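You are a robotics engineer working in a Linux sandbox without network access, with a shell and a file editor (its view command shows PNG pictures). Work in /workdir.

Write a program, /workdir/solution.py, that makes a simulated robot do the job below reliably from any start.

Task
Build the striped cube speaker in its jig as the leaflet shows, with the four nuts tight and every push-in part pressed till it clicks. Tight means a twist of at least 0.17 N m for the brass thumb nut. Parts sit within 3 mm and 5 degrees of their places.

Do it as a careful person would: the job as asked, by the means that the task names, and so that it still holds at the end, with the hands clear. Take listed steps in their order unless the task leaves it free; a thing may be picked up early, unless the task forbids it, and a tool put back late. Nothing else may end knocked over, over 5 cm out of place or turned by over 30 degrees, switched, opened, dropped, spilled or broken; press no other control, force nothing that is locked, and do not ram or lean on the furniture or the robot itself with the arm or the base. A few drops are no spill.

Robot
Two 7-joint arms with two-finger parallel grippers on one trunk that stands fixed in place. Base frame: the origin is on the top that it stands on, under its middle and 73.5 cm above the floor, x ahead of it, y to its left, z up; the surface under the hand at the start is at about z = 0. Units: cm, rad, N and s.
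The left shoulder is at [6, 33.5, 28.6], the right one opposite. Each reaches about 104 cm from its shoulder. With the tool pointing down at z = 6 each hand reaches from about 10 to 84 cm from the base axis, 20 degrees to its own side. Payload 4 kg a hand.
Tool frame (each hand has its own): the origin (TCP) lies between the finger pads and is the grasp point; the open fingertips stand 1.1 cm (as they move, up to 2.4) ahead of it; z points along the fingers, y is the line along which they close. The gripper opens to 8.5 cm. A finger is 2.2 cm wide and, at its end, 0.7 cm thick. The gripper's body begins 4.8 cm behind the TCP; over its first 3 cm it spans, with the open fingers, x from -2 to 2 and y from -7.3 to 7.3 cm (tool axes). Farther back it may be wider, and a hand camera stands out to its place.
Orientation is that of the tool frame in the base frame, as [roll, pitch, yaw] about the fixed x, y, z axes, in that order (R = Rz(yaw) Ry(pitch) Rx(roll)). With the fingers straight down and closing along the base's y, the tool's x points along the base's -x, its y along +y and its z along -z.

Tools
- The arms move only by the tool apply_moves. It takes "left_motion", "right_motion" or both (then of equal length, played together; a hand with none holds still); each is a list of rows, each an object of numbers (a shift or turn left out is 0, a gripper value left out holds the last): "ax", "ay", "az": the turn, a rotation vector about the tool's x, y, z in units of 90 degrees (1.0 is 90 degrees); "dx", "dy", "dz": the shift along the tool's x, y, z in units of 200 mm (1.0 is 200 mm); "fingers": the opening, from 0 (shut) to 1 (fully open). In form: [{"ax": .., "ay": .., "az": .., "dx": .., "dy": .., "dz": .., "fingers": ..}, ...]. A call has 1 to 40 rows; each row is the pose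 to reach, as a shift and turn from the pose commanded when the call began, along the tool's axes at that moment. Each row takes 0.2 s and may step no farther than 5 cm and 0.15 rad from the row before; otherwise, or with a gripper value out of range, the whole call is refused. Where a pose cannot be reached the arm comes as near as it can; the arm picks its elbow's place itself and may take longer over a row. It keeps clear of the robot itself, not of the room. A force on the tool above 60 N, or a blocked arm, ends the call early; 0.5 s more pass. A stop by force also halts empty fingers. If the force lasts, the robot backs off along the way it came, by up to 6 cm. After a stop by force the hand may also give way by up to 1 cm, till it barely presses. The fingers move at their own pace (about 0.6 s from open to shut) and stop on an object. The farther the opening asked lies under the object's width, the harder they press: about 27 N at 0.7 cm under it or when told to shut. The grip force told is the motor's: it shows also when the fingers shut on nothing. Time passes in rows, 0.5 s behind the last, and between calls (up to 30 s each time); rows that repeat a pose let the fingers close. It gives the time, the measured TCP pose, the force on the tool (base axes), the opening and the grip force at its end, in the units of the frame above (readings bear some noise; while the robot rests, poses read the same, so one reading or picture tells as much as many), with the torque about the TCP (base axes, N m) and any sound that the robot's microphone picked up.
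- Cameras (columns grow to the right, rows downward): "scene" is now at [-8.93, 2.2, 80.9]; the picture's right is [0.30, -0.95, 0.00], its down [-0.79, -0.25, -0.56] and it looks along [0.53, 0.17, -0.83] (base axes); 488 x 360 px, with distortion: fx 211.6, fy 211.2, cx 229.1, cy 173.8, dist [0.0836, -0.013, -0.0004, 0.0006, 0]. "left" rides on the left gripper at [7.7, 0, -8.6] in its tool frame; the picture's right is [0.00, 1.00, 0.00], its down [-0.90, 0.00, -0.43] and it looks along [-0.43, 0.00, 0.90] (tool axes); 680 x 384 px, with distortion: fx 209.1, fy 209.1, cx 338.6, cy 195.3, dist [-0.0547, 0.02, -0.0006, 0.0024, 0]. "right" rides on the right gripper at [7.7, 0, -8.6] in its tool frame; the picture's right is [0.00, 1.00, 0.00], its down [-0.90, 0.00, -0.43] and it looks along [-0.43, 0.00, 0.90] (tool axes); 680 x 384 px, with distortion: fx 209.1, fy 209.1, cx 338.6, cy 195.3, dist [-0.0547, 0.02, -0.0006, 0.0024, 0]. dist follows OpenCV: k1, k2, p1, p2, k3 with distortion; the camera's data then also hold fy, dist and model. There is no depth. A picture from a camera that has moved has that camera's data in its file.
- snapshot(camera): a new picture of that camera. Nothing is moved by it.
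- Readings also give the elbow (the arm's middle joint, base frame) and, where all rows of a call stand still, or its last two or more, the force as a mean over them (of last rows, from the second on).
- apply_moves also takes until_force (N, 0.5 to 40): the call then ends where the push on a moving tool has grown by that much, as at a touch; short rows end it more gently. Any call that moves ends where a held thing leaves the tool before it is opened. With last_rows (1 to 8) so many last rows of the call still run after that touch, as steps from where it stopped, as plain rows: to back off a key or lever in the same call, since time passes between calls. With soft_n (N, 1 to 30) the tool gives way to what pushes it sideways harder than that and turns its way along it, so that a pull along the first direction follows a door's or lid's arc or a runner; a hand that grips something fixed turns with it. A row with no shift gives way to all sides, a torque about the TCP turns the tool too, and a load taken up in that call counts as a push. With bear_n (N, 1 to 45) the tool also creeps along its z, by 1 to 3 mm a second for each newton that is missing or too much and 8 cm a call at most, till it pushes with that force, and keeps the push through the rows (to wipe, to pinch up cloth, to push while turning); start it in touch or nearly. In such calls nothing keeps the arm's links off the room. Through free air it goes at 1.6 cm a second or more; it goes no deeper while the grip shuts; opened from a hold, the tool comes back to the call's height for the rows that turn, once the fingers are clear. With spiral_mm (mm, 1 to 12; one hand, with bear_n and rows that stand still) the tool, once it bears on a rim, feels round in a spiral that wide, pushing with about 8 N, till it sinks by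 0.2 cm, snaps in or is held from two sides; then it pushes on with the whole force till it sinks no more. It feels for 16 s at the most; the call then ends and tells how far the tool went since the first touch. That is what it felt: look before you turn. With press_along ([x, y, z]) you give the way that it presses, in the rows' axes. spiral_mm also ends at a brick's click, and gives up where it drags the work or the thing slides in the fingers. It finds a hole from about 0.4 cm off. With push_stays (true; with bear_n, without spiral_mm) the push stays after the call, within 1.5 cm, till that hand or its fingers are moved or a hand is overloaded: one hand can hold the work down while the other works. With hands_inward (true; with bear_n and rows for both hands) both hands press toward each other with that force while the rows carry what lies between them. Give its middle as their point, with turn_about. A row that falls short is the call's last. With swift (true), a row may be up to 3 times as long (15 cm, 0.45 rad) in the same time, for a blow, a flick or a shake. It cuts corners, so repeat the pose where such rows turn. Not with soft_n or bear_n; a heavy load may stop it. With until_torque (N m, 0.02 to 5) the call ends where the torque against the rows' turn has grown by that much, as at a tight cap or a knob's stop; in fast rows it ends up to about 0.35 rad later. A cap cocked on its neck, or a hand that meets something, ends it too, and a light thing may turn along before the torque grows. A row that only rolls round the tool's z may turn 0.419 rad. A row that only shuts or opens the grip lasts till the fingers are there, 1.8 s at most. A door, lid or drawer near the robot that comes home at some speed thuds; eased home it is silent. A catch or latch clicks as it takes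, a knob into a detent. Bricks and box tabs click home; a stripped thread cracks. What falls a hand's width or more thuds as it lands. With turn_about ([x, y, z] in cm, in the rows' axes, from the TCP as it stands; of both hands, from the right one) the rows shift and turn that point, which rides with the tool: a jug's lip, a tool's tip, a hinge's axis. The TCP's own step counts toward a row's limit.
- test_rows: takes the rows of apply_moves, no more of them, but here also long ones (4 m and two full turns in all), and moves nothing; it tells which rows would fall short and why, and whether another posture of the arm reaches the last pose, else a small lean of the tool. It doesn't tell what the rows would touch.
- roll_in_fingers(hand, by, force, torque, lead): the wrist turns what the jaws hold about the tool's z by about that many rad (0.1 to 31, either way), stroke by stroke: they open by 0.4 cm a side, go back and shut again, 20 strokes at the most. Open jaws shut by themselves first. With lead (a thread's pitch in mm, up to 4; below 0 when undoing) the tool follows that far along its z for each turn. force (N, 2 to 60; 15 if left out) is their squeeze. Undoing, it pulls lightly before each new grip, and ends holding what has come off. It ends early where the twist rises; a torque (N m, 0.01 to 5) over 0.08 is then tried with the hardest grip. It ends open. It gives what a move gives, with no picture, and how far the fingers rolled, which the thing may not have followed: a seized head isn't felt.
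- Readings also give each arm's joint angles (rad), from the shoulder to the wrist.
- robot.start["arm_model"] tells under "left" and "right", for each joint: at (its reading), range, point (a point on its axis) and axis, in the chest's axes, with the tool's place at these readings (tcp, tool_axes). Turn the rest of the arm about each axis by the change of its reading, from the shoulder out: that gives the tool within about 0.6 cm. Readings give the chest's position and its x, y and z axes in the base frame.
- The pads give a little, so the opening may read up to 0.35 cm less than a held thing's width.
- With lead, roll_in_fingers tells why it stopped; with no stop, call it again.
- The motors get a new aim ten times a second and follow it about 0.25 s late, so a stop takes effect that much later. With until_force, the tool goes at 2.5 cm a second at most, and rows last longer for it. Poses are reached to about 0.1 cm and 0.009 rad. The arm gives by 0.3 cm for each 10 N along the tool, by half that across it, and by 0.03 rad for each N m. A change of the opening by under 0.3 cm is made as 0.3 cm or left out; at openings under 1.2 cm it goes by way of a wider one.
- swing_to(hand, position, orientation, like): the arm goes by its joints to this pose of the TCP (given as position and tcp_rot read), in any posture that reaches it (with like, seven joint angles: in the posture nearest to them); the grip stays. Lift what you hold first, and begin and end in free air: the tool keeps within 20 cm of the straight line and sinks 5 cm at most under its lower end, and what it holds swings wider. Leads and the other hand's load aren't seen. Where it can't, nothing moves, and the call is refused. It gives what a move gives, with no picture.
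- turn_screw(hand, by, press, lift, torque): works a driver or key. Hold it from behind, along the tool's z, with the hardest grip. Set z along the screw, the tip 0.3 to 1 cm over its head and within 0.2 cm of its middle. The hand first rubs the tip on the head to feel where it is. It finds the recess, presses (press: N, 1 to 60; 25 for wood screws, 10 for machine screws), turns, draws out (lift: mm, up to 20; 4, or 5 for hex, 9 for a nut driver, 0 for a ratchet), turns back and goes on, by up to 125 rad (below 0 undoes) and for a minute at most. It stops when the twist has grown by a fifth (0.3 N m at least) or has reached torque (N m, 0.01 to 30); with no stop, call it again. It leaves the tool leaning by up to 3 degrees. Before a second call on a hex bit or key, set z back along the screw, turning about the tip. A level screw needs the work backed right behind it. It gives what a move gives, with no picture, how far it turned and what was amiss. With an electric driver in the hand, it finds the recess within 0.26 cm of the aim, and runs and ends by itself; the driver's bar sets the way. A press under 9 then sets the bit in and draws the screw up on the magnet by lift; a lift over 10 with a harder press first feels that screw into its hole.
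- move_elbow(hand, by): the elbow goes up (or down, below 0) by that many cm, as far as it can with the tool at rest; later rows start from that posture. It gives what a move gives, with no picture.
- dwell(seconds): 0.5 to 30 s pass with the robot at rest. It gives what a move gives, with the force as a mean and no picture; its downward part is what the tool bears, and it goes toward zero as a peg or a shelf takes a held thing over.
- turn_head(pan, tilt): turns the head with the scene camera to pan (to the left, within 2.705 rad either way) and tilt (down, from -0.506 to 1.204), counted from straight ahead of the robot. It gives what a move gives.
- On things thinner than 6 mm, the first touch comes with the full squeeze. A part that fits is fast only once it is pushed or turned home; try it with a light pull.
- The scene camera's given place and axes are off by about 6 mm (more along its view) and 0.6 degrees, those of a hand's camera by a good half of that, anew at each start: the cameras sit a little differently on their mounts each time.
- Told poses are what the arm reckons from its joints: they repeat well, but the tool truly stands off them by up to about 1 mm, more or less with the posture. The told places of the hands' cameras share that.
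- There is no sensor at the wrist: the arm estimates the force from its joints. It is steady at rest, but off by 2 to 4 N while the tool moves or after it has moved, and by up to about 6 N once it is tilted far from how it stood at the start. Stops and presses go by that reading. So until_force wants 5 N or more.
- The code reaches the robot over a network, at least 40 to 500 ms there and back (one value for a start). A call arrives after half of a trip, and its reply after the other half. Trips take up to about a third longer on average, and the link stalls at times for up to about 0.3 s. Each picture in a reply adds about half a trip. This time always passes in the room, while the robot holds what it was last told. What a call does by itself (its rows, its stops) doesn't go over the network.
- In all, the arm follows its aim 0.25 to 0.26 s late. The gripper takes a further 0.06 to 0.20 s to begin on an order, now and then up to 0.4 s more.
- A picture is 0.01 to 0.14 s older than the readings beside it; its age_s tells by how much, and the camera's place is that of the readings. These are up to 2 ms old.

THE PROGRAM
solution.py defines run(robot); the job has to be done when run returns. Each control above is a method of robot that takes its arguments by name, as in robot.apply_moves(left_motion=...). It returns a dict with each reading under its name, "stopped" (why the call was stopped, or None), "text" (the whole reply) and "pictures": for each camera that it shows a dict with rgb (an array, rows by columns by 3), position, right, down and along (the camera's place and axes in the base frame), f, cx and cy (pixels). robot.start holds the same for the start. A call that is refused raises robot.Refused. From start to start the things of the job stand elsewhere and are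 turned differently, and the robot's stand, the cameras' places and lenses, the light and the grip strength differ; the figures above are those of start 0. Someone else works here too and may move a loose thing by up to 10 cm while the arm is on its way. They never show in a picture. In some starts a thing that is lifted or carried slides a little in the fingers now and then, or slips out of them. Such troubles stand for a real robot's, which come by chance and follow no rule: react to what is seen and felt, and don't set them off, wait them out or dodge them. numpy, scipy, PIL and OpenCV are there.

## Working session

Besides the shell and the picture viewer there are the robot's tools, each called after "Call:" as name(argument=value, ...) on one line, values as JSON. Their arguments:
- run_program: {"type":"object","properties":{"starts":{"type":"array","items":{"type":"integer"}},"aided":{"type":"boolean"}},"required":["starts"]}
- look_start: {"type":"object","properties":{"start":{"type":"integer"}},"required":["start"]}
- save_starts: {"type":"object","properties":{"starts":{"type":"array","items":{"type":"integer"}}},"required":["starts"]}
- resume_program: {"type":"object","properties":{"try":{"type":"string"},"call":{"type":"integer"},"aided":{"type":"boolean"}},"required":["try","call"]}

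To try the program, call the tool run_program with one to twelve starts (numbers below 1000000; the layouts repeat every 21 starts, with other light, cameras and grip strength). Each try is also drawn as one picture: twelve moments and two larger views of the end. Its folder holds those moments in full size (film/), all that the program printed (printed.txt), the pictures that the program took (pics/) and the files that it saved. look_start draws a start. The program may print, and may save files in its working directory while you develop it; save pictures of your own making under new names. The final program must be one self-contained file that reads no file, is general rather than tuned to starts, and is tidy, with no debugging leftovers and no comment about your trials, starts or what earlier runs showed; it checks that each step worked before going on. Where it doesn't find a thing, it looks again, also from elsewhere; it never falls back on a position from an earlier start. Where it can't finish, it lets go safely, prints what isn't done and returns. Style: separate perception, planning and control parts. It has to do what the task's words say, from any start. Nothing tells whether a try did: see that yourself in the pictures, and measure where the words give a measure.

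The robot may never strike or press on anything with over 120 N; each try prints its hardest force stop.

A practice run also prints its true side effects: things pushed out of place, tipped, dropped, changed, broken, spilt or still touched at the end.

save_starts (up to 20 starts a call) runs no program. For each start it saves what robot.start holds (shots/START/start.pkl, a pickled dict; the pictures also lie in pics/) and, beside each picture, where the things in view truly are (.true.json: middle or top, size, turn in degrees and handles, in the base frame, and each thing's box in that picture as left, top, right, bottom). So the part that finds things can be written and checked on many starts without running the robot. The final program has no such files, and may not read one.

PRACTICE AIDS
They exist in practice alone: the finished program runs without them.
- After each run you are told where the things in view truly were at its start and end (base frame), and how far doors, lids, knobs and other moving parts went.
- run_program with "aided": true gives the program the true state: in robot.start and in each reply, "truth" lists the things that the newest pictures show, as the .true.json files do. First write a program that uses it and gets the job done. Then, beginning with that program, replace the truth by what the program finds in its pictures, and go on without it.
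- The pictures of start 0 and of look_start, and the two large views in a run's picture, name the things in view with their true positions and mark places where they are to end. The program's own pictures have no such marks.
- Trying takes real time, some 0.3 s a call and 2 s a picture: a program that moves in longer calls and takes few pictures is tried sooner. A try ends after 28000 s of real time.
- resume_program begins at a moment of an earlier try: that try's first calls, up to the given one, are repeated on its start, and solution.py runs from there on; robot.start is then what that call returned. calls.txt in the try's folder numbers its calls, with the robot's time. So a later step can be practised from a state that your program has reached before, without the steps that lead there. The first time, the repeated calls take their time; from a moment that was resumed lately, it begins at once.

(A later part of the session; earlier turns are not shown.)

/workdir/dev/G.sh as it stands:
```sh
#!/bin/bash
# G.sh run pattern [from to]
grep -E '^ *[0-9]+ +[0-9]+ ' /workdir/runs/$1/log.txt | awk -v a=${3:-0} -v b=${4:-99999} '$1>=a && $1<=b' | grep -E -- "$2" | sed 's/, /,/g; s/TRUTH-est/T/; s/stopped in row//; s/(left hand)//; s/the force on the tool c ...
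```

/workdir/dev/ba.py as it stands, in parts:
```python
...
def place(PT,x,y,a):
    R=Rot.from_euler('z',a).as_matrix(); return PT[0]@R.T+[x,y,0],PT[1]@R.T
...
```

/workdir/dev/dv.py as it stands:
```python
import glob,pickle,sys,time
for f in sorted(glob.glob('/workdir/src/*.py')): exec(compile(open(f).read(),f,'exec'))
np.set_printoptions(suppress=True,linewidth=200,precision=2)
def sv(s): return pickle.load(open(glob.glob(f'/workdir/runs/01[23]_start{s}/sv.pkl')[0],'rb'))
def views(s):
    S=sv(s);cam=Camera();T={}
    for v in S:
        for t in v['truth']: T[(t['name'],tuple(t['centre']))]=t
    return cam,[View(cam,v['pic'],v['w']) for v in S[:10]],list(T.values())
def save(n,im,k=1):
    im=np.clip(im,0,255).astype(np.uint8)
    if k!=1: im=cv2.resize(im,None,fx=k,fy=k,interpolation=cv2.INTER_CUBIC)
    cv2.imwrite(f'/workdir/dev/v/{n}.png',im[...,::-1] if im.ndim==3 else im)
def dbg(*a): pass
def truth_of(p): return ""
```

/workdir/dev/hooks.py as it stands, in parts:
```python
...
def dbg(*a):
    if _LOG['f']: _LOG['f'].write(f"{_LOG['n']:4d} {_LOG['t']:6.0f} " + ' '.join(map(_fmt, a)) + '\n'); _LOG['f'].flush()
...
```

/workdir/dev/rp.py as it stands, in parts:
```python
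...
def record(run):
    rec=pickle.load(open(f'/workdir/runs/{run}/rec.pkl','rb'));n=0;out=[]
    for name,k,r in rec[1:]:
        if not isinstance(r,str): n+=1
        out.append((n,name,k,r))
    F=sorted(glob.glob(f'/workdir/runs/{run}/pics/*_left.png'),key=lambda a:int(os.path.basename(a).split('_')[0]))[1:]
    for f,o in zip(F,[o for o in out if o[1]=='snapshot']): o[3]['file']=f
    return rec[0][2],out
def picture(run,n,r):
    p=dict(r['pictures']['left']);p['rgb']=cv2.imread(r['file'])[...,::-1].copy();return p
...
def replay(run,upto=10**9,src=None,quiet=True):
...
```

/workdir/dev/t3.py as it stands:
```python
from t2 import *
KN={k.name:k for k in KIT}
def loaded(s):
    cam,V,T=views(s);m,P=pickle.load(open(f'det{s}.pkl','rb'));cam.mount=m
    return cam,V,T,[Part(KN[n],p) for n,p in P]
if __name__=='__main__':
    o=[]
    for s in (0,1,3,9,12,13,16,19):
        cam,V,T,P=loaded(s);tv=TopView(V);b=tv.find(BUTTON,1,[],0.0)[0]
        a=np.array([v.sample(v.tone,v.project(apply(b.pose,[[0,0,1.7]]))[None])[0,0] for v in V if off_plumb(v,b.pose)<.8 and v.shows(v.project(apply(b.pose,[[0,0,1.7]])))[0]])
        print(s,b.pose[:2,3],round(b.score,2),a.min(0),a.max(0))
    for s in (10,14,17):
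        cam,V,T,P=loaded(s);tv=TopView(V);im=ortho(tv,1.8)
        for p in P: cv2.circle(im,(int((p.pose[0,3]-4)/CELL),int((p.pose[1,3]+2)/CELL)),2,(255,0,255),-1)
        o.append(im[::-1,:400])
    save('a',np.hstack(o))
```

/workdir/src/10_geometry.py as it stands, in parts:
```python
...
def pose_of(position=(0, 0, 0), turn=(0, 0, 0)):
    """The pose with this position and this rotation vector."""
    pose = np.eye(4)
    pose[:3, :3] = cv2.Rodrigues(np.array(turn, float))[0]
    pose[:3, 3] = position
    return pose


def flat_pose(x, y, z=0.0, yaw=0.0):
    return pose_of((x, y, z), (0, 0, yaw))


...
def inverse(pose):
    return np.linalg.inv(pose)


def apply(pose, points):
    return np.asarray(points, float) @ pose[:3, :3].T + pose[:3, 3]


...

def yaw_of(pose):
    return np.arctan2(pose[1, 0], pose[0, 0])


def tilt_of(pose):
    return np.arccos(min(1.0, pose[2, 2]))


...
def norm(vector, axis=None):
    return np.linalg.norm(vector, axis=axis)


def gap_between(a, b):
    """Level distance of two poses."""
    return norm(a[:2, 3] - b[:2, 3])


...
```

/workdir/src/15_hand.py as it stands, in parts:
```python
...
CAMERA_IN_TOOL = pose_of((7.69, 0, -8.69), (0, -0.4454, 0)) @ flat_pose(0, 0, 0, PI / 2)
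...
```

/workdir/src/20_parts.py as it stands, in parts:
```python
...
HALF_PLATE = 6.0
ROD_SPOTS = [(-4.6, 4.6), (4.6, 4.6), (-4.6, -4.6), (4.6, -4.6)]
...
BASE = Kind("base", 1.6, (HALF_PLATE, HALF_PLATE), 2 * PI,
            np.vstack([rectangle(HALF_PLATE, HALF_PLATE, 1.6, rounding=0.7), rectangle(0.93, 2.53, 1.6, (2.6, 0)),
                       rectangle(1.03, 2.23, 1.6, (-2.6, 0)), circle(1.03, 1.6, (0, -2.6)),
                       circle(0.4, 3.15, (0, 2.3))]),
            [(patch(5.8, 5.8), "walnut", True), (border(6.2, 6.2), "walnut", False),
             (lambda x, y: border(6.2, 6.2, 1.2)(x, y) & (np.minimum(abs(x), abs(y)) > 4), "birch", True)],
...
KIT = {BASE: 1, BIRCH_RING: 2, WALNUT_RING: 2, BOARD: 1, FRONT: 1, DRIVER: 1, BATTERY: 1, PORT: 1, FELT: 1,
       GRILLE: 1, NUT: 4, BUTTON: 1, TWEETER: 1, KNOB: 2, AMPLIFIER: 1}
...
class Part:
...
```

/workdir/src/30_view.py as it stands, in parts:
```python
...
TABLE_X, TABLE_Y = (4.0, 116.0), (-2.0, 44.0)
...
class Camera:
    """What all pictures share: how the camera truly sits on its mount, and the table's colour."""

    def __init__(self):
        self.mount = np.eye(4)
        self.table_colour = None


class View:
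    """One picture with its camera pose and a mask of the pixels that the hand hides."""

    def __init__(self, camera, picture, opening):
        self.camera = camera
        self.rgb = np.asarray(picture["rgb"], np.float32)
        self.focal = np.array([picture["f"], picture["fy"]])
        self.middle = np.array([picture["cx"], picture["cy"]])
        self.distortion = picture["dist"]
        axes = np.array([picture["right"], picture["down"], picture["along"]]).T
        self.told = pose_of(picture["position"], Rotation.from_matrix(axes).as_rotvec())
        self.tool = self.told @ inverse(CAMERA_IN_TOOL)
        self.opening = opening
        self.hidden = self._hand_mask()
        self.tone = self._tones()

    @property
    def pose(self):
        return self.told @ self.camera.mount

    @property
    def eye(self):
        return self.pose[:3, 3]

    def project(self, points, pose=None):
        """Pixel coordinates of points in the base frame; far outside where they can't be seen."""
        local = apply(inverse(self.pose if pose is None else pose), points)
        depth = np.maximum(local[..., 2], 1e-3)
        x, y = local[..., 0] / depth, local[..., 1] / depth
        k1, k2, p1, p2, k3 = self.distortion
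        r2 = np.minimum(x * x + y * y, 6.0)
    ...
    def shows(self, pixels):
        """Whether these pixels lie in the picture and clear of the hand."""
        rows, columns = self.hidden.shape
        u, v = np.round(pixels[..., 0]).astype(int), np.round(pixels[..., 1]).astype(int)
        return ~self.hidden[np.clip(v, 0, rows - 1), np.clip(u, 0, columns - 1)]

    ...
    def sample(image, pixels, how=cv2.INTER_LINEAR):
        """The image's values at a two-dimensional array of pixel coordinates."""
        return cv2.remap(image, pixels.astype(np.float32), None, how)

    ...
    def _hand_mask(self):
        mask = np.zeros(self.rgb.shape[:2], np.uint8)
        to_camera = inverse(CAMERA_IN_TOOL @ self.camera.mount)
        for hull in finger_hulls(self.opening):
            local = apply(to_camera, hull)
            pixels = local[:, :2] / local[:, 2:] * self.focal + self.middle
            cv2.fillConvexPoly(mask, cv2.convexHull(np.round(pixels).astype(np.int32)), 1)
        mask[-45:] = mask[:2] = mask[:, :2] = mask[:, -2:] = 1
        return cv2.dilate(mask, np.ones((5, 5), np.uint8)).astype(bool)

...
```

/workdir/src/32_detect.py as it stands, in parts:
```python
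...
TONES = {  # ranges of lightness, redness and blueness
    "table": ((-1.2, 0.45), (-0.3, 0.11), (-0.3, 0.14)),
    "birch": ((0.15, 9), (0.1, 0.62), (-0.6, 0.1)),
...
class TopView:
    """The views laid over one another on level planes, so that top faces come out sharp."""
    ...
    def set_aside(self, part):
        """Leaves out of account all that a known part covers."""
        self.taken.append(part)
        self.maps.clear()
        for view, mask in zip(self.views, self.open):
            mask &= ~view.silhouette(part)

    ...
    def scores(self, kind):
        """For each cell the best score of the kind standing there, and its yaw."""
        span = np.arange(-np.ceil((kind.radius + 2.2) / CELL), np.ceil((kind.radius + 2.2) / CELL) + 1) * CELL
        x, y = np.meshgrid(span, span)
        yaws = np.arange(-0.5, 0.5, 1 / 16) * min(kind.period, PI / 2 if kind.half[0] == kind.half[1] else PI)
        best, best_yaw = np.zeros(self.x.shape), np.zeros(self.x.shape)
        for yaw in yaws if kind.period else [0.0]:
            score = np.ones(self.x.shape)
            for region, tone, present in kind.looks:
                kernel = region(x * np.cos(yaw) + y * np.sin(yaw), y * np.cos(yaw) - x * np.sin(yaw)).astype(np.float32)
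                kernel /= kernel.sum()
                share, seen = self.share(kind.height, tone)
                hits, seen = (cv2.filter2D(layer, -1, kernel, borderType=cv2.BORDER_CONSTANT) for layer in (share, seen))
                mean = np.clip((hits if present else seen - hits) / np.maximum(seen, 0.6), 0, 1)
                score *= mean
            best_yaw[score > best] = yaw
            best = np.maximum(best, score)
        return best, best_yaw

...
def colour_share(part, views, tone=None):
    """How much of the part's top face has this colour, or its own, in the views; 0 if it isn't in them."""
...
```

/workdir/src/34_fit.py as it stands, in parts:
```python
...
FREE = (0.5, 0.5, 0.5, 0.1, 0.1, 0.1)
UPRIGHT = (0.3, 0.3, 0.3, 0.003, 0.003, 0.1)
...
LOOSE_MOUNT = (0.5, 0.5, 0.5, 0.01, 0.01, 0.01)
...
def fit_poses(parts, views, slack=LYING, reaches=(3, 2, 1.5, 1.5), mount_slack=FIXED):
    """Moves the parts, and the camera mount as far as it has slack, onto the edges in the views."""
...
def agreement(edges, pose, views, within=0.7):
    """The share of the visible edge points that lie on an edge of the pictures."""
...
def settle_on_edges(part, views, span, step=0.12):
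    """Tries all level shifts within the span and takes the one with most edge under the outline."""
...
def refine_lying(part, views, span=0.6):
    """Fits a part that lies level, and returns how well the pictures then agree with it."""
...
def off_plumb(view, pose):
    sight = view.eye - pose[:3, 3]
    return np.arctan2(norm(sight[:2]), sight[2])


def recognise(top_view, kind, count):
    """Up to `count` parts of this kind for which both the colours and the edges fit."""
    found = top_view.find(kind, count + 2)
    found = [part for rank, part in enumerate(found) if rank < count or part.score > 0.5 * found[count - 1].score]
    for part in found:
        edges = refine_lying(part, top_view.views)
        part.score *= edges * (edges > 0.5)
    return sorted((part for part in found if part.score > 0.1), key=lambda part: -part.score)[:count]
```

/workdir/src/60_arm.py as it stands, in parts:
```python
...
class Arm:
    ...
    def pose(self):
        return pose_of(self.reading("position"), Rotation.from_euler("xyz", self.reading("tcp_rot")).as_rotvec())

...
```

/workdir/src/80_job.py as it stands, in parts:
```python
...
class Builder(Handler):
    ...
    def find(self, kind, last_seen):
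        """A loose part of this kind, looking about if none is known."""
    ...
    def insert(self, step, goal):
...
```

```bash
cd /workdir; W=900 dev/G.sh 016_start10 'survey' ; dev/G.sh 016_start10 'transfer knob|staging|take knob'; cat dev/rp.py dev/t1.py dev/p1.py; W=900 dev/G.sh 016_start7 'survey|SETB|gone' | head -5
```

```text
 28 69 survey ['knob'] [('base',[57.0,12.0]),('amplifier',[36.8,23.7]),('knob',[14.8,24.5]),('tweeter',[29.6,33.7]),('button',[52.0,33.7]),('thumb nut',[32.5,19.3]),('thumb nut',[43.1,32.6]),('thumb nut',[56.4,34.3]),('thumb nut',[34.6,30.5]),('grille',[50.2,23.9]),('felt damper',[22.8,26.8]),('port tube',[29.5,27.9]),('battery',[42.6,22.8]),('cone driver',[61.3,26.6]),('birch ring',[94.7,27.5]),('birch ring',[75.2,10.4]),('walnut ring',[91.9,12.1]),('walnut ring',[76.5,28.0]),('driver board',[39.2,9.7]),('front plate',[22.8,8.5])]
 71 154 staging felt damper [22.8,26.81] -> [34.0,24.5,0.0] 1.885
 102 201 staging port tube [29.49,27.88] -> [34.0,24.5,0.0] 2.132
 177 319 staging birch ring [94.66,27.53] -> [82.0,27.5,0.0] 1.542
 209 375 staging walnut ring [91.94,12.05] -> [80.0,14.0,0.0] 1.551
 559 1362 staging knob [14.83,24.45] -> [24.0,11.0,0.0] 1.659
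 566 1374 take knob off [0.02,0.05,-0.12] agree 1.000 w 2.010 
 575 1390 transfer knob [24.0,11.02] merit 1.506 drop 0.000 turn 0.259 at [0.0,0.0]
 581 1398 take knob off [0.09,0.05,-0.09] agree 1.000 w 2.010 
 601 1430 staging knob [10.19,19.93] -> [20.0,8.0,0.0] 1.527
 608 1441 take knob off [0.05,0.04,-0.11] agree 1.000 w 2.010 
 613 1449 transfer knob [20.01,8.01] merit 1.508 drop 0.000 turn 0.261 at [0.0,0.0]
 619 1456 take knob off [0.04,0.05,-0.17] agree 1.000 w 2.010 
 634 1482 staging tweeter [29.64,33.7] -> [36.0,33.5,0.0] 2.167
"""replay(run, upto): runs the try's own solution.py against its recorded replies; returns module globals + builder"""
import pickle,glob,cv2,numpy as np,sys,os,gc
class Stop(BaseException): pass
def record(run):
    rec=pickle.load(open(f'/workdir/runs/{run}/rec.pkl','rb'));n=0;out=[]
    for name,k,r in rec[1:]:
        if not isinstance(r,str): n+=1
        out.append((n,name,k,r))
    F=sorted(glob.glob(f'/workdir/runs/{run}/pics/*_left.png'),key=lambda a:int(os.path.basename(a).split('_')[0]))[1:]
    for f,o in zip(F,[o for o in out if o[1]=='snapshot']): o[3]['file']=f
    return rec[0][2],out
def picture(run,n,r):
    p=dict(r['pictures']['left']);p['rgb']=cv2.imread(r['file'])[...,::-1].copy();return p
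class Fake:
    class Refused(Exception): pass
    def __init__(s,run,upto): s.run=run;s.start,s.rec=record(run);s.i=0;s.upto=upto
    def __getattr__(s,name):
        def f(**k):
            if s.i>=len(s.rec) or s.rec[s.i][0]>s.upto: raise Stop()
            n,nm,kk,r=s.rec[s.i];s.i+=1
            if nm!=name: print('DIVERGED at',n,nm,name);raise Stop()
            if isinstance(r,str): raise s.Refused(r)
            r=dict(r)
            if name=='snapshot': r['pictures']={'left':picture(s.run,n,r)}
            s.G['_LOG']['n']=n
            if r.get('truth'): s.G['_LOG']['truth']=r['truth']
            return r
        return f
def replay(run,upto=10**9,src=None,quiet=True):
    G={'__name__':'sol'};import types;m=types.ModuleType('sol');sys.modules['sol']=m;G=m.__dict__
    exec(compile(open(src or f'/workdir/runs/{run}/solution.py').read(),'sol','exec'),G)
    if quiet: G['print']=lambda *a:None
    else: G['_LOG']['f']=sys.stdout
    fk=Fake(run,upto);fk.G=G;keep=[];B=G['Builder'];init=B.__init__
    def spy(s,*a): keep.append(s);init(s,*a)
    B.__init__=spy
    try: G['_run'](fk)
    except Stop: pass
    except Exception as e: print('EXC',repr(e))
    return m,keep[0]
from dv import *
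NM={'birch ring':'birch ring','walnut ring':'walnut ring','driver board':'birch driver board','front plate':'walnut front plate','battery':'battery pack','amplifier':'amplifier module','port tube':'port tube','felt damper':'felt damper','cone driver':'white cone driver','thumb nut':'brass thumb nut','tweeter':'copper dome tweeter'}
def err(p,T):
    c=[t for t in T if t['name']==NM.get(p.kind.name)]
    if not c: return None
    return min((p.pose[:2,3]-t['centre'][:2] for t in c),key=norm)
def draw(v,parts,k=2):
    im=cv2.resize(v.rgb,None,fx=k,fy=k,interpolation=cv2.INTER_CUBIC).clip(0,255).astype(np.uint8)
    for p in parts:
        for u in visible_edges(v,p.kind.edges,p.pose)[1]: cv2.circle(im,tuple(int(round(((a+.5)*k-.5)*16)) for a in u),12,(255,0,255),-1,cv2.LINE_AA,4)
    return im
if __name__=='__main__':
  for s in map(int,sys.argv[1:]):
    t0=time.time();cam,V,T=views(s);S=Scene();S.camera=cam;ok=S.calibrate(V);S.discover(V);o=[]
    for k in list(KIT)[1:]:
        f=S.lying(k);e=[err(p,T) for p in f]
        o.append((f"{k.name[:4]} {min([p.score for p in f]+[1]):.2f}" if not k.hole else '')+(' MISS' if len(f)<KIT[k] else ' BAD' if e[0] is not None and max(map(norm,e))>.25 else ''))
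    print(s,ok,*[a for a in o if a],round(time.time()-t0),flush=True)
    pickle.dump((cam.mount,[(p.kind.name,p.pose) for p in S.built+S.loose]),open(f'det{s}.pkl','wb'))
from t3 import *
def desc(T): 
    y,l=yaw_and_lean(T);return f"({T[0,3]:.0f},{T[1,3]:.0f}) y{polar(T)[3]:.1f} l{norm(l):.2f}"
for s in map(int,sys.argv[1:]):
    m,P=pickle.load(open(f'det{s}.pkl','rb'));P=[Part(KN[n],p) for n,p in P];built=[P[0]];loose=P[1:];host=P[0];o=[];t0=time.time()
    for st in LEAFLET:
        c=[p for p in loose if p.kind is st.kind]
        if not c: o.append('none');continue
        p=min(c,key=lambda p:abs(norm(wrist_of(p.pose@pose_of((0,0,3))@FINGERS_DOWN))-50));loose.remove(p)
        ob=np.vstack([q.top for q in loose+built]);seat=host.pose@pose_of(st.spot)
        t=plan_transfer(p,seat,ob);n=st.kind.name[:5]
        if not t:
            g=plan_staging(p,seat,ob,[q for q in loose if q.kind is BOARD])
            if not g: o.append(n+' FAIL');t=None
            else:
                o.append(n[:2]+f' l{norm(yaw_and_lean(p.pose@g.grasp)[1]):.1f}>({g.goal[0,3]:.0f},{g.goal[1,3]:.0f},{g.goal[2,3]:.0f})');p.pose=g.goal;t=plan_transfer(p,seat,ob)
        if t and (len(sys.argv)==2): o.append('\n'+n+' '+desc(p.pose@t.grasp)+' > '+desc(t.goal@t.grasp)+f" gaps {clearance(p.pose@t.grasp,p.kind.width+PICK_SLACK,ob):.2f} {clearance(t.goal@t.grasp,p.kind.width+RELEASE_SLACK,ob):.2f} drop {t.goal[2,3]-seat[2,3]:.1f} turn {yaw_of(t.goal):.1f}")
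        if t and st is LEAFLET[4]: o.append(f'R1 drop {t.goal[2,3]-seat[2,3]:.1f} gap {clearance(t.goal@t.grasp,p.kind.width+RELEASE_SLACK,ob):.2f}')
        if t and clearance(t.goal@t.grasp,p.kind.width+RELEASE_SLACK,ob)<.3: o.append(n+f' tight {clearance(t.goal@t.grasp,p.kind.width+RELEASE_SLACK,ob):.2f}')
        if t and clearance(p.pose@t.grasp,p.kind.width+PICK_SLACK,ob)<.3: o.append(n+f' picktight {clearance(p.pose@t.grasp,p.kind.width+PICK_SLACK,ob):.2f}')
        if st.fixing=='pushed' and plan_press(Part(p.kind,seat),ob) is None: o.append(n+' NOPRESS')
        p.pose=seat;built.append(p)
        if p.kind.hole: host=p
    print(s,round(time.time()-t0),'|'.join(o),flush=True)
 28 74 survey [] [('base',[57.0,12.0]),('amplifier',[38.6,22.5]),('knob',[25.3,29.0]),('knob',[21.2,22.3]),('tweeter',[18.9,26.4]),('button',[57.5,27.4]),('thumb nut',[45.0,30.2]),('thumb nut',[33.0,32.3]),('thumb nut',[48.5,36.3]),('thumb nut',[26.9,34.9]),('grille',[51.8,23.8]),('felt damper',[29.9,26.9]),('port tube',[34.1,28.1]),('battery',[42.6,21.2]),('cone driver',[63.4,24.1]),('birch ring',[91.9,27.6]),('birch ring',[73.8,10.8]),('walnut ring',[93.6,10.9]),('walnut ring',[74.3,26.4]),('driver board',[40.1,10.9]),('front plate',[20.8,10.7])]
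 28 74 SETBACK amplifier no way to grip it was found
 29 88 SETBACK amplifier no way to grip it was found
 30 90 SETBACK amplifier no way to grip it was found
 31 92 SETBACK amplifier no way to grip it was found
```

```bash
cd /workdir/dev; cat dv.py | head -30; cat > q2.py <<'E'
import rp,numpy as np,cv2
m,B=rp.replay('016_start10',28)
s,rec=rp.record('016_start10')
V=[m.View(B.scene.camera,rp.picture('',n,r),8.5) for n,name,k,r in rec if name=='snapshot' and n<=28]
T=m.TopView(V);pts=np.stack([T.x,T.y,0*T.x+1.5],-1)
best=np.zeros(T.x.shape);img=np.zeros(T.x.shape+(3,))
for v in V:
    px=v.project(pts);s=v.eye-pts;d=m.norm(s,-1);w=np.clip(s[...,2]/d-.5,0,1)*(25/d)**2*v.shows(px)
    c=v.sample(v.rgb,px);img[w>best]=c[w>best];best=np.maximum(best,w)
    print(v.eye.round(1),v.pose[:3,2].round(2))
o=np.vstack([img[::-1,:,::-1],cv2.applyColorMap((best[::-1]*500).clip(0,255).astype(np.uint8),cv2.COLORMAP_JET)]).astype(np.uint8)
cv2.imwrite('v/a.png',cv2.resize(o,None,fx=2,fy=2))
E
python q2.py
```

```text
import glob,pickle,sys,time
for f in sorted(glob.glob('/workdir/src/*.py')): exec(compile(open(f).read(),f,'exec'))
np.set_printoptions(suppress=True,linewidth=200,precision=2)
def sv(s): return pickle.load(open(glob.glob(f'/workdir/runs/01[23]_start{s}/sv.pkl')[0],'rb'))
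def views(s):
    S=sv(s);cam=Camera();T={}
    for v in S:
        for t in v['truth']: T[(t['name'],tuple(t['centre']))]=t
    return cam,[View(cam,v['pic'],v['w']) for v in S[:10]],list(T.values())
def save(n,im,k=1):
    im=np.clip(im,0,255).astype(np.uint8)
    if k!=1: im=cv2.resize(im,None,fx=k,fy=k,interpolation=cv2.INTER_CUBIC)
    cv2.imwrite(f'/workdir/dev/v/{n}.png',im[...,::-1] if im.ndim==3 else im)
def dbg(*a): pass
def truth_of(p): return ""
[30.2 32.  31.3] [-0.   -0.43 -0.9 ]
[50.2 32.  31.3] [-0.   -0.43 -0.9 ]
[68.2 29.9 31.2] [-0.   -0.42 -0.91]
[82.6 19.8 34.1] [ 0.06 -0.   -1.  ]
[70.  17.8 29.3] [-0.42  0.   -0.91]
[46.6 21.8 28.3] [ 0.3  -0.31 -0.9 ]
[44.8 18.  28.4] [-0.    0.43 -0.9 ]
[50.  15.8 28.3] [-0.43 -0.   -0.9 ]
[30.2 19.9 31.3] [-0.   -0.43 -0.9 ]
[34.  19.9 31.3] [-0.43 -0.01 -0.91]
[25.1 25.1 27.3] [-0.07  0.42 -0.9 ]
```

View /workdir/dev/v/a.png

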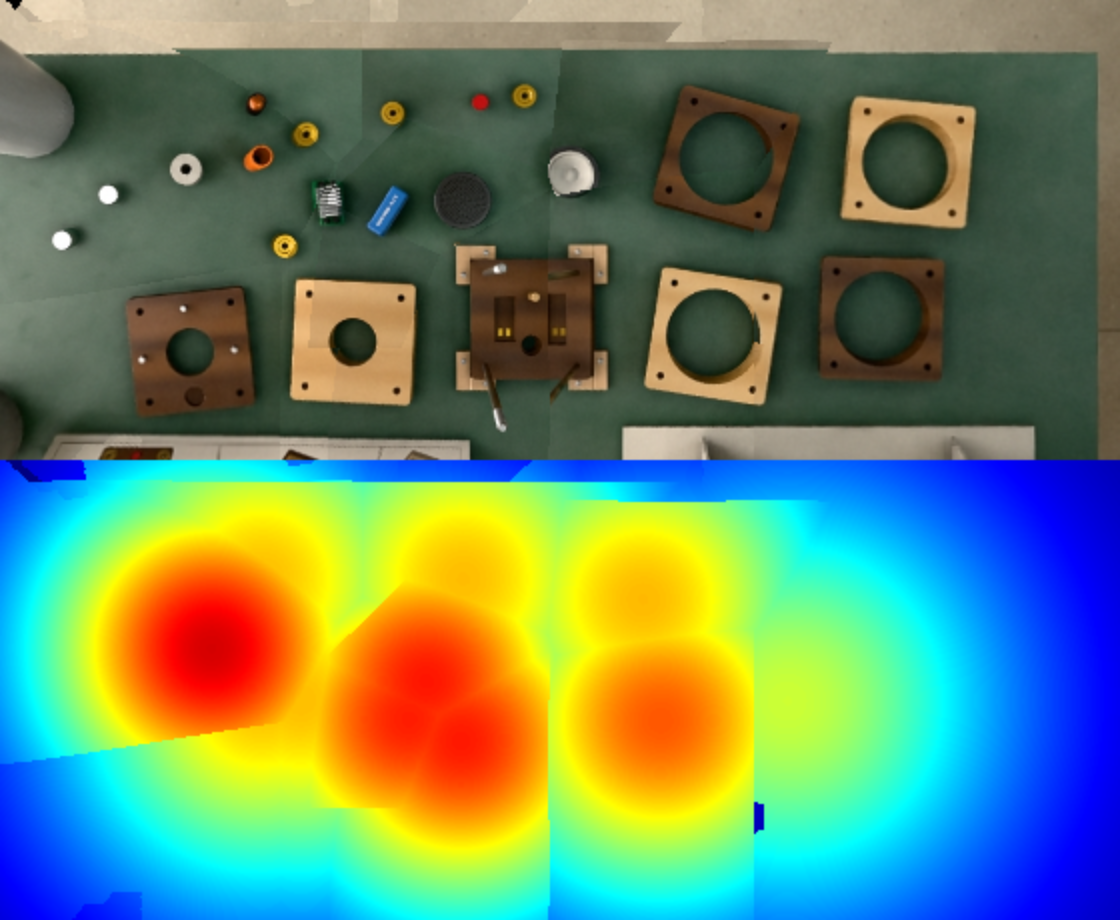

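```bash
cd /workdir/dev; cat > q3.py <<'E'
import rp,numpy as np,cv2
np.set_printoptions(precision=2,suppress=True)
m,B=rp.replay('016_start10',28)
s,rec=rp.record('016_start10')
V=[m.View(B.scene.camera,rp.picture('',n,r),8.5) for n,name,k,r in rec if name=='snapshot' and n<=28]
for xy in ((10.19,19.93),(14.83,24.45)):
  for v in V:
    px=v.project(np.array([[*xy,1.6]]))
    if v.shows(px)[0] and m.off_plumb(v,m.flat_pose(*xy))<1.05: print(xy,round(m.off_plumb(v,m.flat_pose(*xy)),2),v.sample(v.rgb,px[None])[0,0],v.sample(v.tone,px[None])[0,0])
T=m.TopView(V)
for p in B.scene.built+B.scene.loose:
    if p.kind is not m.KNOB: T.set_aside(p)
for p in T.find(m.KNOB,5,.02): print(p.pose[:2,3],p.score,m.refine_lying(p,V),p.pose[:2,3])
print(np.exp(B.scene.camera.table_colour)-10)
E
python q3.py
```

```text
(10.19, 19.93) 0.64 [255.   254.94 254.88] [1.08 0.25 0.19]
(10.19, 19.93) 0.93 [254.99 254.99 255.  ] [1.2  0.24 0.2 ]
(10.19, 19.93) 0.89 [254.89 254.89 254.89] [1.2  0.26 0.22]
(10.19, 19.93) 0.57 [254.56 254.66 254.5 ] [1.22 0.27 0.22]
(10.19, 19.93) 0.65 [255. 255. 255.] [1.05 0.24 0.2 ]
(10.19, 19.93) 0.52 [254.63 254.69 254.69] [1.1  0.24 0.19]
(14.83, 24.45) 0.5 [254.15 255.   254.96] [1.08 0.25 0.19]
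(14.83, 24.45) 0.86 [254.65 255.   253.88] [1.19 0.24 0.2 ]
(14.83, 24.45) 0.82 [255.   254.48 253.2 ] [1.2  0.26 0.21]
(14.83, 24.45) 0.47 [255.   254.86 254.86] [1.22 0.27 0.22]
(14.83, 24.45) 0.56 [255. 255. 255.] [1.05 0.24 0.2 ]
(14.83, 24.45) 0.36 [254.43 254.06 254.09] [1.1  0.24 0.19]
[14.8 24.4] 0.665202796459198 1.0 [14.82 24.45]
[50. -1.] 0.4468306541779781 0.41284403669724773 [50.03 -0.88]
[106.4   0.6] 0.4253772320274331 0.35185185185185186 [105.66   0.71]
[66.8  0.6] 0.3276987822861047 0.3302752293577982 [66.99  0.62]
[10.2 19.8] 0.29746220991506256 1.0 [10.19 19.91]
[70. 92. 74.]
```

```bash
cd /workdir; cp -r src dev/src_016; python - <<'E'
import re
def sub(f,a,b,n=1):
    s=open('src/'+f).read();assert s.count(a)>=1,(f,a);open('src/'+f,'w').write(s.replace(a,b) if n==0 else s.replace(a,b,n))
# --- views
sub('30_view.py','''    """What all pictures share: how the camera truly sits on its mount, and the table's colour."""

    def __init__(self):
        self.mount = np.eye(4)
''','''    """What all pictures share: where the camera is told to be on the hand, how it truly sits
    against that, and the table's colour."""

    def __init__(self):
        self.in_tool = CAMERA_IN_TOOL
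        self.mount = np.eye(4)
''')
sub('30_view.py','def __init__(self, camera, picture, opening):\n        self.camera = camera','def __init__(self, camera, picture, reading, opening):\n        self.camera, self.reading = camera, reading')
sub('30_view.py','        self.tool = self.told @ inverse(CAMERA_IN_TOOL)\n','')
sub('30_view.py','''    @property
    def eye(self):''','''    @property
    def tool(self):
        """The tool's pose, finer than the arm's own reading of it."""
        return self.told @ inverse(self.camera.in_tool)

    @property
    def eye(self):''')
sub('30_view.py','inverse(CAMERA_IN_TOOL @ self.camera.mount)','inverse(self.camera.in_tool @ self.camera.mount)')
sub('10_geometry.py','''def yaw_of(pose):''','''def mean_pose(poses):
    poses = np.array(poses)
    return pose_of(poses[:, :3, 3].mean(0), Rotation.from_matrix(poses[:, :3, :3]).mean().as_rotvec())


def yaw_of(pose):''')
# --- detection
sub('32_detect.py','"table": ((-1.2, 0.45)','"table": ((-1.2, 0.7)')
sub('32_detect.py','''            for region, tone, present in kind.looks:
''','''            for region, tone, present in kind.looks:
                if tone == "table" and self.floor > 0:
                    continue
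''')
sub('34_fit.py','''    found = top_view.find(kind, count + 2)
    found = [part for rank, part in enumerate(found) if rank < count or part.score > 0.5 * found[count - 1].score]
''','''    found = top_view.find(kind, count + 6)
    found = [part for rank, part in enumerate(found) if rank < count or part.score > 0.4 * found[count - 1].score]
''')
E
cat > src/40_scene.py <<'E'
# ======================================================================================
# Perception: what is known of the bench.
# ======================================================================================

PLATES = [kind for kind in KIT if kind.half[0] == HALF_PLATE]


class Scene:
    """built: the parts in the jig, from the base up.  loose: the others, the latest finds first."""

    def __init__(self):
        self.camera = Camera()
        self.built, self.loose = [], []

    @property
    def host(self):
        """The topmost plate in the jig, from which the next seat is measured."""
        return [part for part in self.built if part.kind in PLATES][-1]

    def seat(self, step):
        return self.host.pose @ pose_of(step.spot)

    def obstacles(self, without=None):
        return np.vstack([np.zeros((0, 3))] + [part.top for part in self.built + self.loose if part is not without])

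    def unbuilt(self, kind):
        return KIT[kind] - sum(part.kind is kind for part in self.built)

    def lying(self, kind):
        return [part for part in self.loose if part.kind is kind]

    def missing(self, kind):
        return self.unbuilt(kind) - len(self.lying(kind))

    def forget(self, *parts):
        self.loose = [part for part in self.loose if part not in parts]

    def add_built(self, part):
        self.built.append(part)
        if not self.unbuilt(part.kind):
            self.forget(*self.lying(part.kind))

    def calibrate(self, views):
        """Finds the base and the plates, and fits the camera's mount to them.  False without a base."""
        self.camera.in_tool = mean_pose([inverse(view.reading) @ view.told for view in views])
        top_view, plates = TopView(views), []
        for kind in PLATES:
            plates += top_view.find(kind, KIT[kind], least=0.08)
            top_view.taken = plates
        if len(plates) < 3 or plates[0].kind is not BASE:
            return False
        fit_poses(plates, views, reaches=(8, 6, 4, 3), mount_slack=LOOSE_MOUNT)
        plates = [part for part in plates if refine_lying(part, views) > 0.4 or part.kind is BASE]
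        fit_poses(plates, views, reaches=(2, 1.5), mount_slack=LOOSE_MOUNT)
        self.built, self.loose = plates[:1], plates[1:]
        return agreement(BASE.edges, self.host.pose, views) > 0.4

    def discover(self, views, kinds=KIT, around=None, span=14, shelf=None):
        """Looks for the parts of these kinds whose places aren't known: on the table, or on top of a shelf."""
        region = (TABLE_X, TABLE_Y)
        if around is not None:
            region = [np.clip(np.clip(middle, *limits) + np.array([-span, span]), *limits)
                      for middle, limits in zip(around[:2, 3], np.array(region))]
        floor = shelf.pose[2, 3] + shelf.kind.height if shelf else 0.0
        top_view = TopView(views, *region, floor)
        for part in self.built + self.loose:
            if part.pose[2, 3] + part.kind.height > floor + 0.3:
                top_view.set_aside(part)
        for kind in filter(self.missing, kinds):
            for part in recognise(top_view, kind, self.missing(kind)):
                self.loose.insert(0, part)
                top_view.set_aside(part)

    def discover_on_plates(self, views, kind, around):
        """Looks for a part of this kind that has come to lie on a plate near this place."""
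        for shelf in [self.host] + [part for part in self.loose if part.kind in PLATES]:
            if self.missing(kind) and gap_between(shelf.pose, around) < 20:
                self.discover(views, [kind], shelf.pose, HALF_PLATE + 2, shelf)

    def confirm(self, part, views):
        """Refits a loose part and checks on its neighbours; looks afresh for those that have left their places."""
        trial = Part(part.kind, part.pose)
        settle_on_edges(trial, views, 0.7)
        fit_poses([trial], views)
        gone = [other for other in self.loose if other is not part and gap_between(other.pose, part.pose) < 16
                and colour_share(other, views, "table") > 0.45]
        if is_shown(trial, views):
            part.pose = trial.pose
        else:
            gone.append(part)
        if gone:
            dbg('gone', [(p.kind.name, p.pose[:2, 3].round(1).tolist()) for p in gone], agreement(trial.kind.edges, trial.pose, views), colour_share(trial, views, "table"))  #dbg
            self.forget(*gone)
            self.discover(views, [kind for kind in KIT if any(other.kind is kind for other in gone)], part.pose)
        return part in self.loose


def is_shown(part, views, least=0.45):
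    """Whether the views show the part's edges at its pose, and not the bare table."""
    return agreement(part.kind.edges, part.pose, views) > least and colour_share(part, views, "table") < 0.35


def refit(part, views, slack, reaches=(5, 3, 2, 1.5)):
    """A copy of the part, moved onto the edges in the views."""
    copy = Part(part.kind, part.pose)
    fit_poses([copy], views, slack, reaches)
    return copy


def track(part, view):
    """The held part where the view shows it: where it was expected, unless another pose fits clearly better."""
    stayed = refit(part, [view], FREE, (1.5,)) if part.kind.hole else part
    moved = refit(part, [view], FREE if part.kind.hole else UPRIGHT)
    gain = agreement(part.kind.edges, moved.pose, [view]) - agreement(part.kind.edges, stayed.pose, [view])
    return moved if gain > (0.12 if part.kind.hole else 0.3) else stayed


def misfit(part, seat):
    """How far the part is from its seat: sideways, upward and in tilt."""
    local = inverse(seat) @ part.pose
    spots = np.array([(x, y, 0) for x, y in ROD_SPOTS]) if part.kind.hole else part.kind.outline * bool(part.kind.period)
    return norm((apply(local, spots) - spots)[:, :2], 1).max(), local[2, 3], tilt_of(local)


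def is_seated(part, seat):
    sideways, upward, tilt = misfit(part, seat)
    return sideways < 0.35 and upward < (0.25 if part.kind.radius > 2.7 else 0.45) and tilt < 0.06
E
for r in runs/01[56]*; do dev/G.sh $(basename $r) ' hold ' ; done | awk '{print $0}' | grep -vE 'moved \[-?0.0,-?0.0,-?0.0\]' | cut -c1-160 | awk '{split($5,a,/[\[\],]/); if (a[2]^2+a[3]^2+a[4]^2>0.02) print}' | head -50
```

```text
 311 559 hold moved [0.17,0.04,-0.02] [0.01,-0.03,0.0] agree 0.886 T [-0.17,-0.09,-0.34] yaw -165.0 tilt 1
 505 1528 hold moved [0.19,0.13,0.01] [0.01,-0.02,0.0] agree 0.519 T [-0.09,-0.17,-0.04] yaw 176.0 tilt 0
 523 1551 hold moved [0.19,0.13,0.01] [0.01,-0.02,0.0] agree 0.741 T [-0.08,-0.1,-0.06] yaw 176.0 tilt 0
 541 1575 hold moved [0.21,0.11,0.0] [0.01,-0.02,-0.0] agree 0.519 T [-0.1,-0.05,-0.04] yaw 175.0 tilt 0
 559 1599 hold moved [0.21,0.11,0.0] [0.02,-0.01,-0.0] agree 0.630 T [-0.05,-0.05,-0.04] yaw 175.0 tilt 0
 656 1512 hold moved [0.35,0.19,0.34] [-0.01,0.02,-0.0] agree 0.571 0.778 0.948 T [-0.49,-0.1,-0.4] yaw 150.0 tilt 0
 374 795 hold moved [0.04,0.15,0.2] [-0.06,0.01,-0.0] agree 0.729 0.870 1.000 T [0.03,-0.13,-0.14] yaw -130.0 tilt 1
 544 1357 hold moved [-0.14,-0.06,-0.19] [-0.0,-0.02,0.0] agree 0.727 0.870 0.993 
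 38 104 hold moved [-0.0,-0.14,-0.38] [0.03,0.0,-0.99] agree 0.609 0.826 0.741 T [0.03,0.23,0.35] yaw 179.0 tilt 1
 547 1428 hold moved [-0.18,-0.05,-0.24] [0.01,-0.02,0.0] agree 0.652 0.773 0.790 
 652 1593 hold moved [0.03,0.21,0.16] [-0.02,-0.01,0.0] agree 0.500 0.818 0.558 
 295 516 hold moved [0.14,0.09,0.2] [-0.0,0.02,-0.0] agree 0.778 0.956 0.988 T [-0.01,-0.3,-0.14] yaw -109.0 tilt 1
 477 1201 hold moved [0.16,0.07,0.2] [-0.01,0.03,0.01] agree 0.756 0.889 0.963 T [-0.03,-0.32,-0.18] yaw -87.0 tilt 0
 655 1476 hold moved [0.35,0.14,0.29] [-0.0,0.02,-0.0] agree 0.556 0.750 0.985 T [-0.32,-0.07,-0.34] yaw 145.0 tilt 0
```

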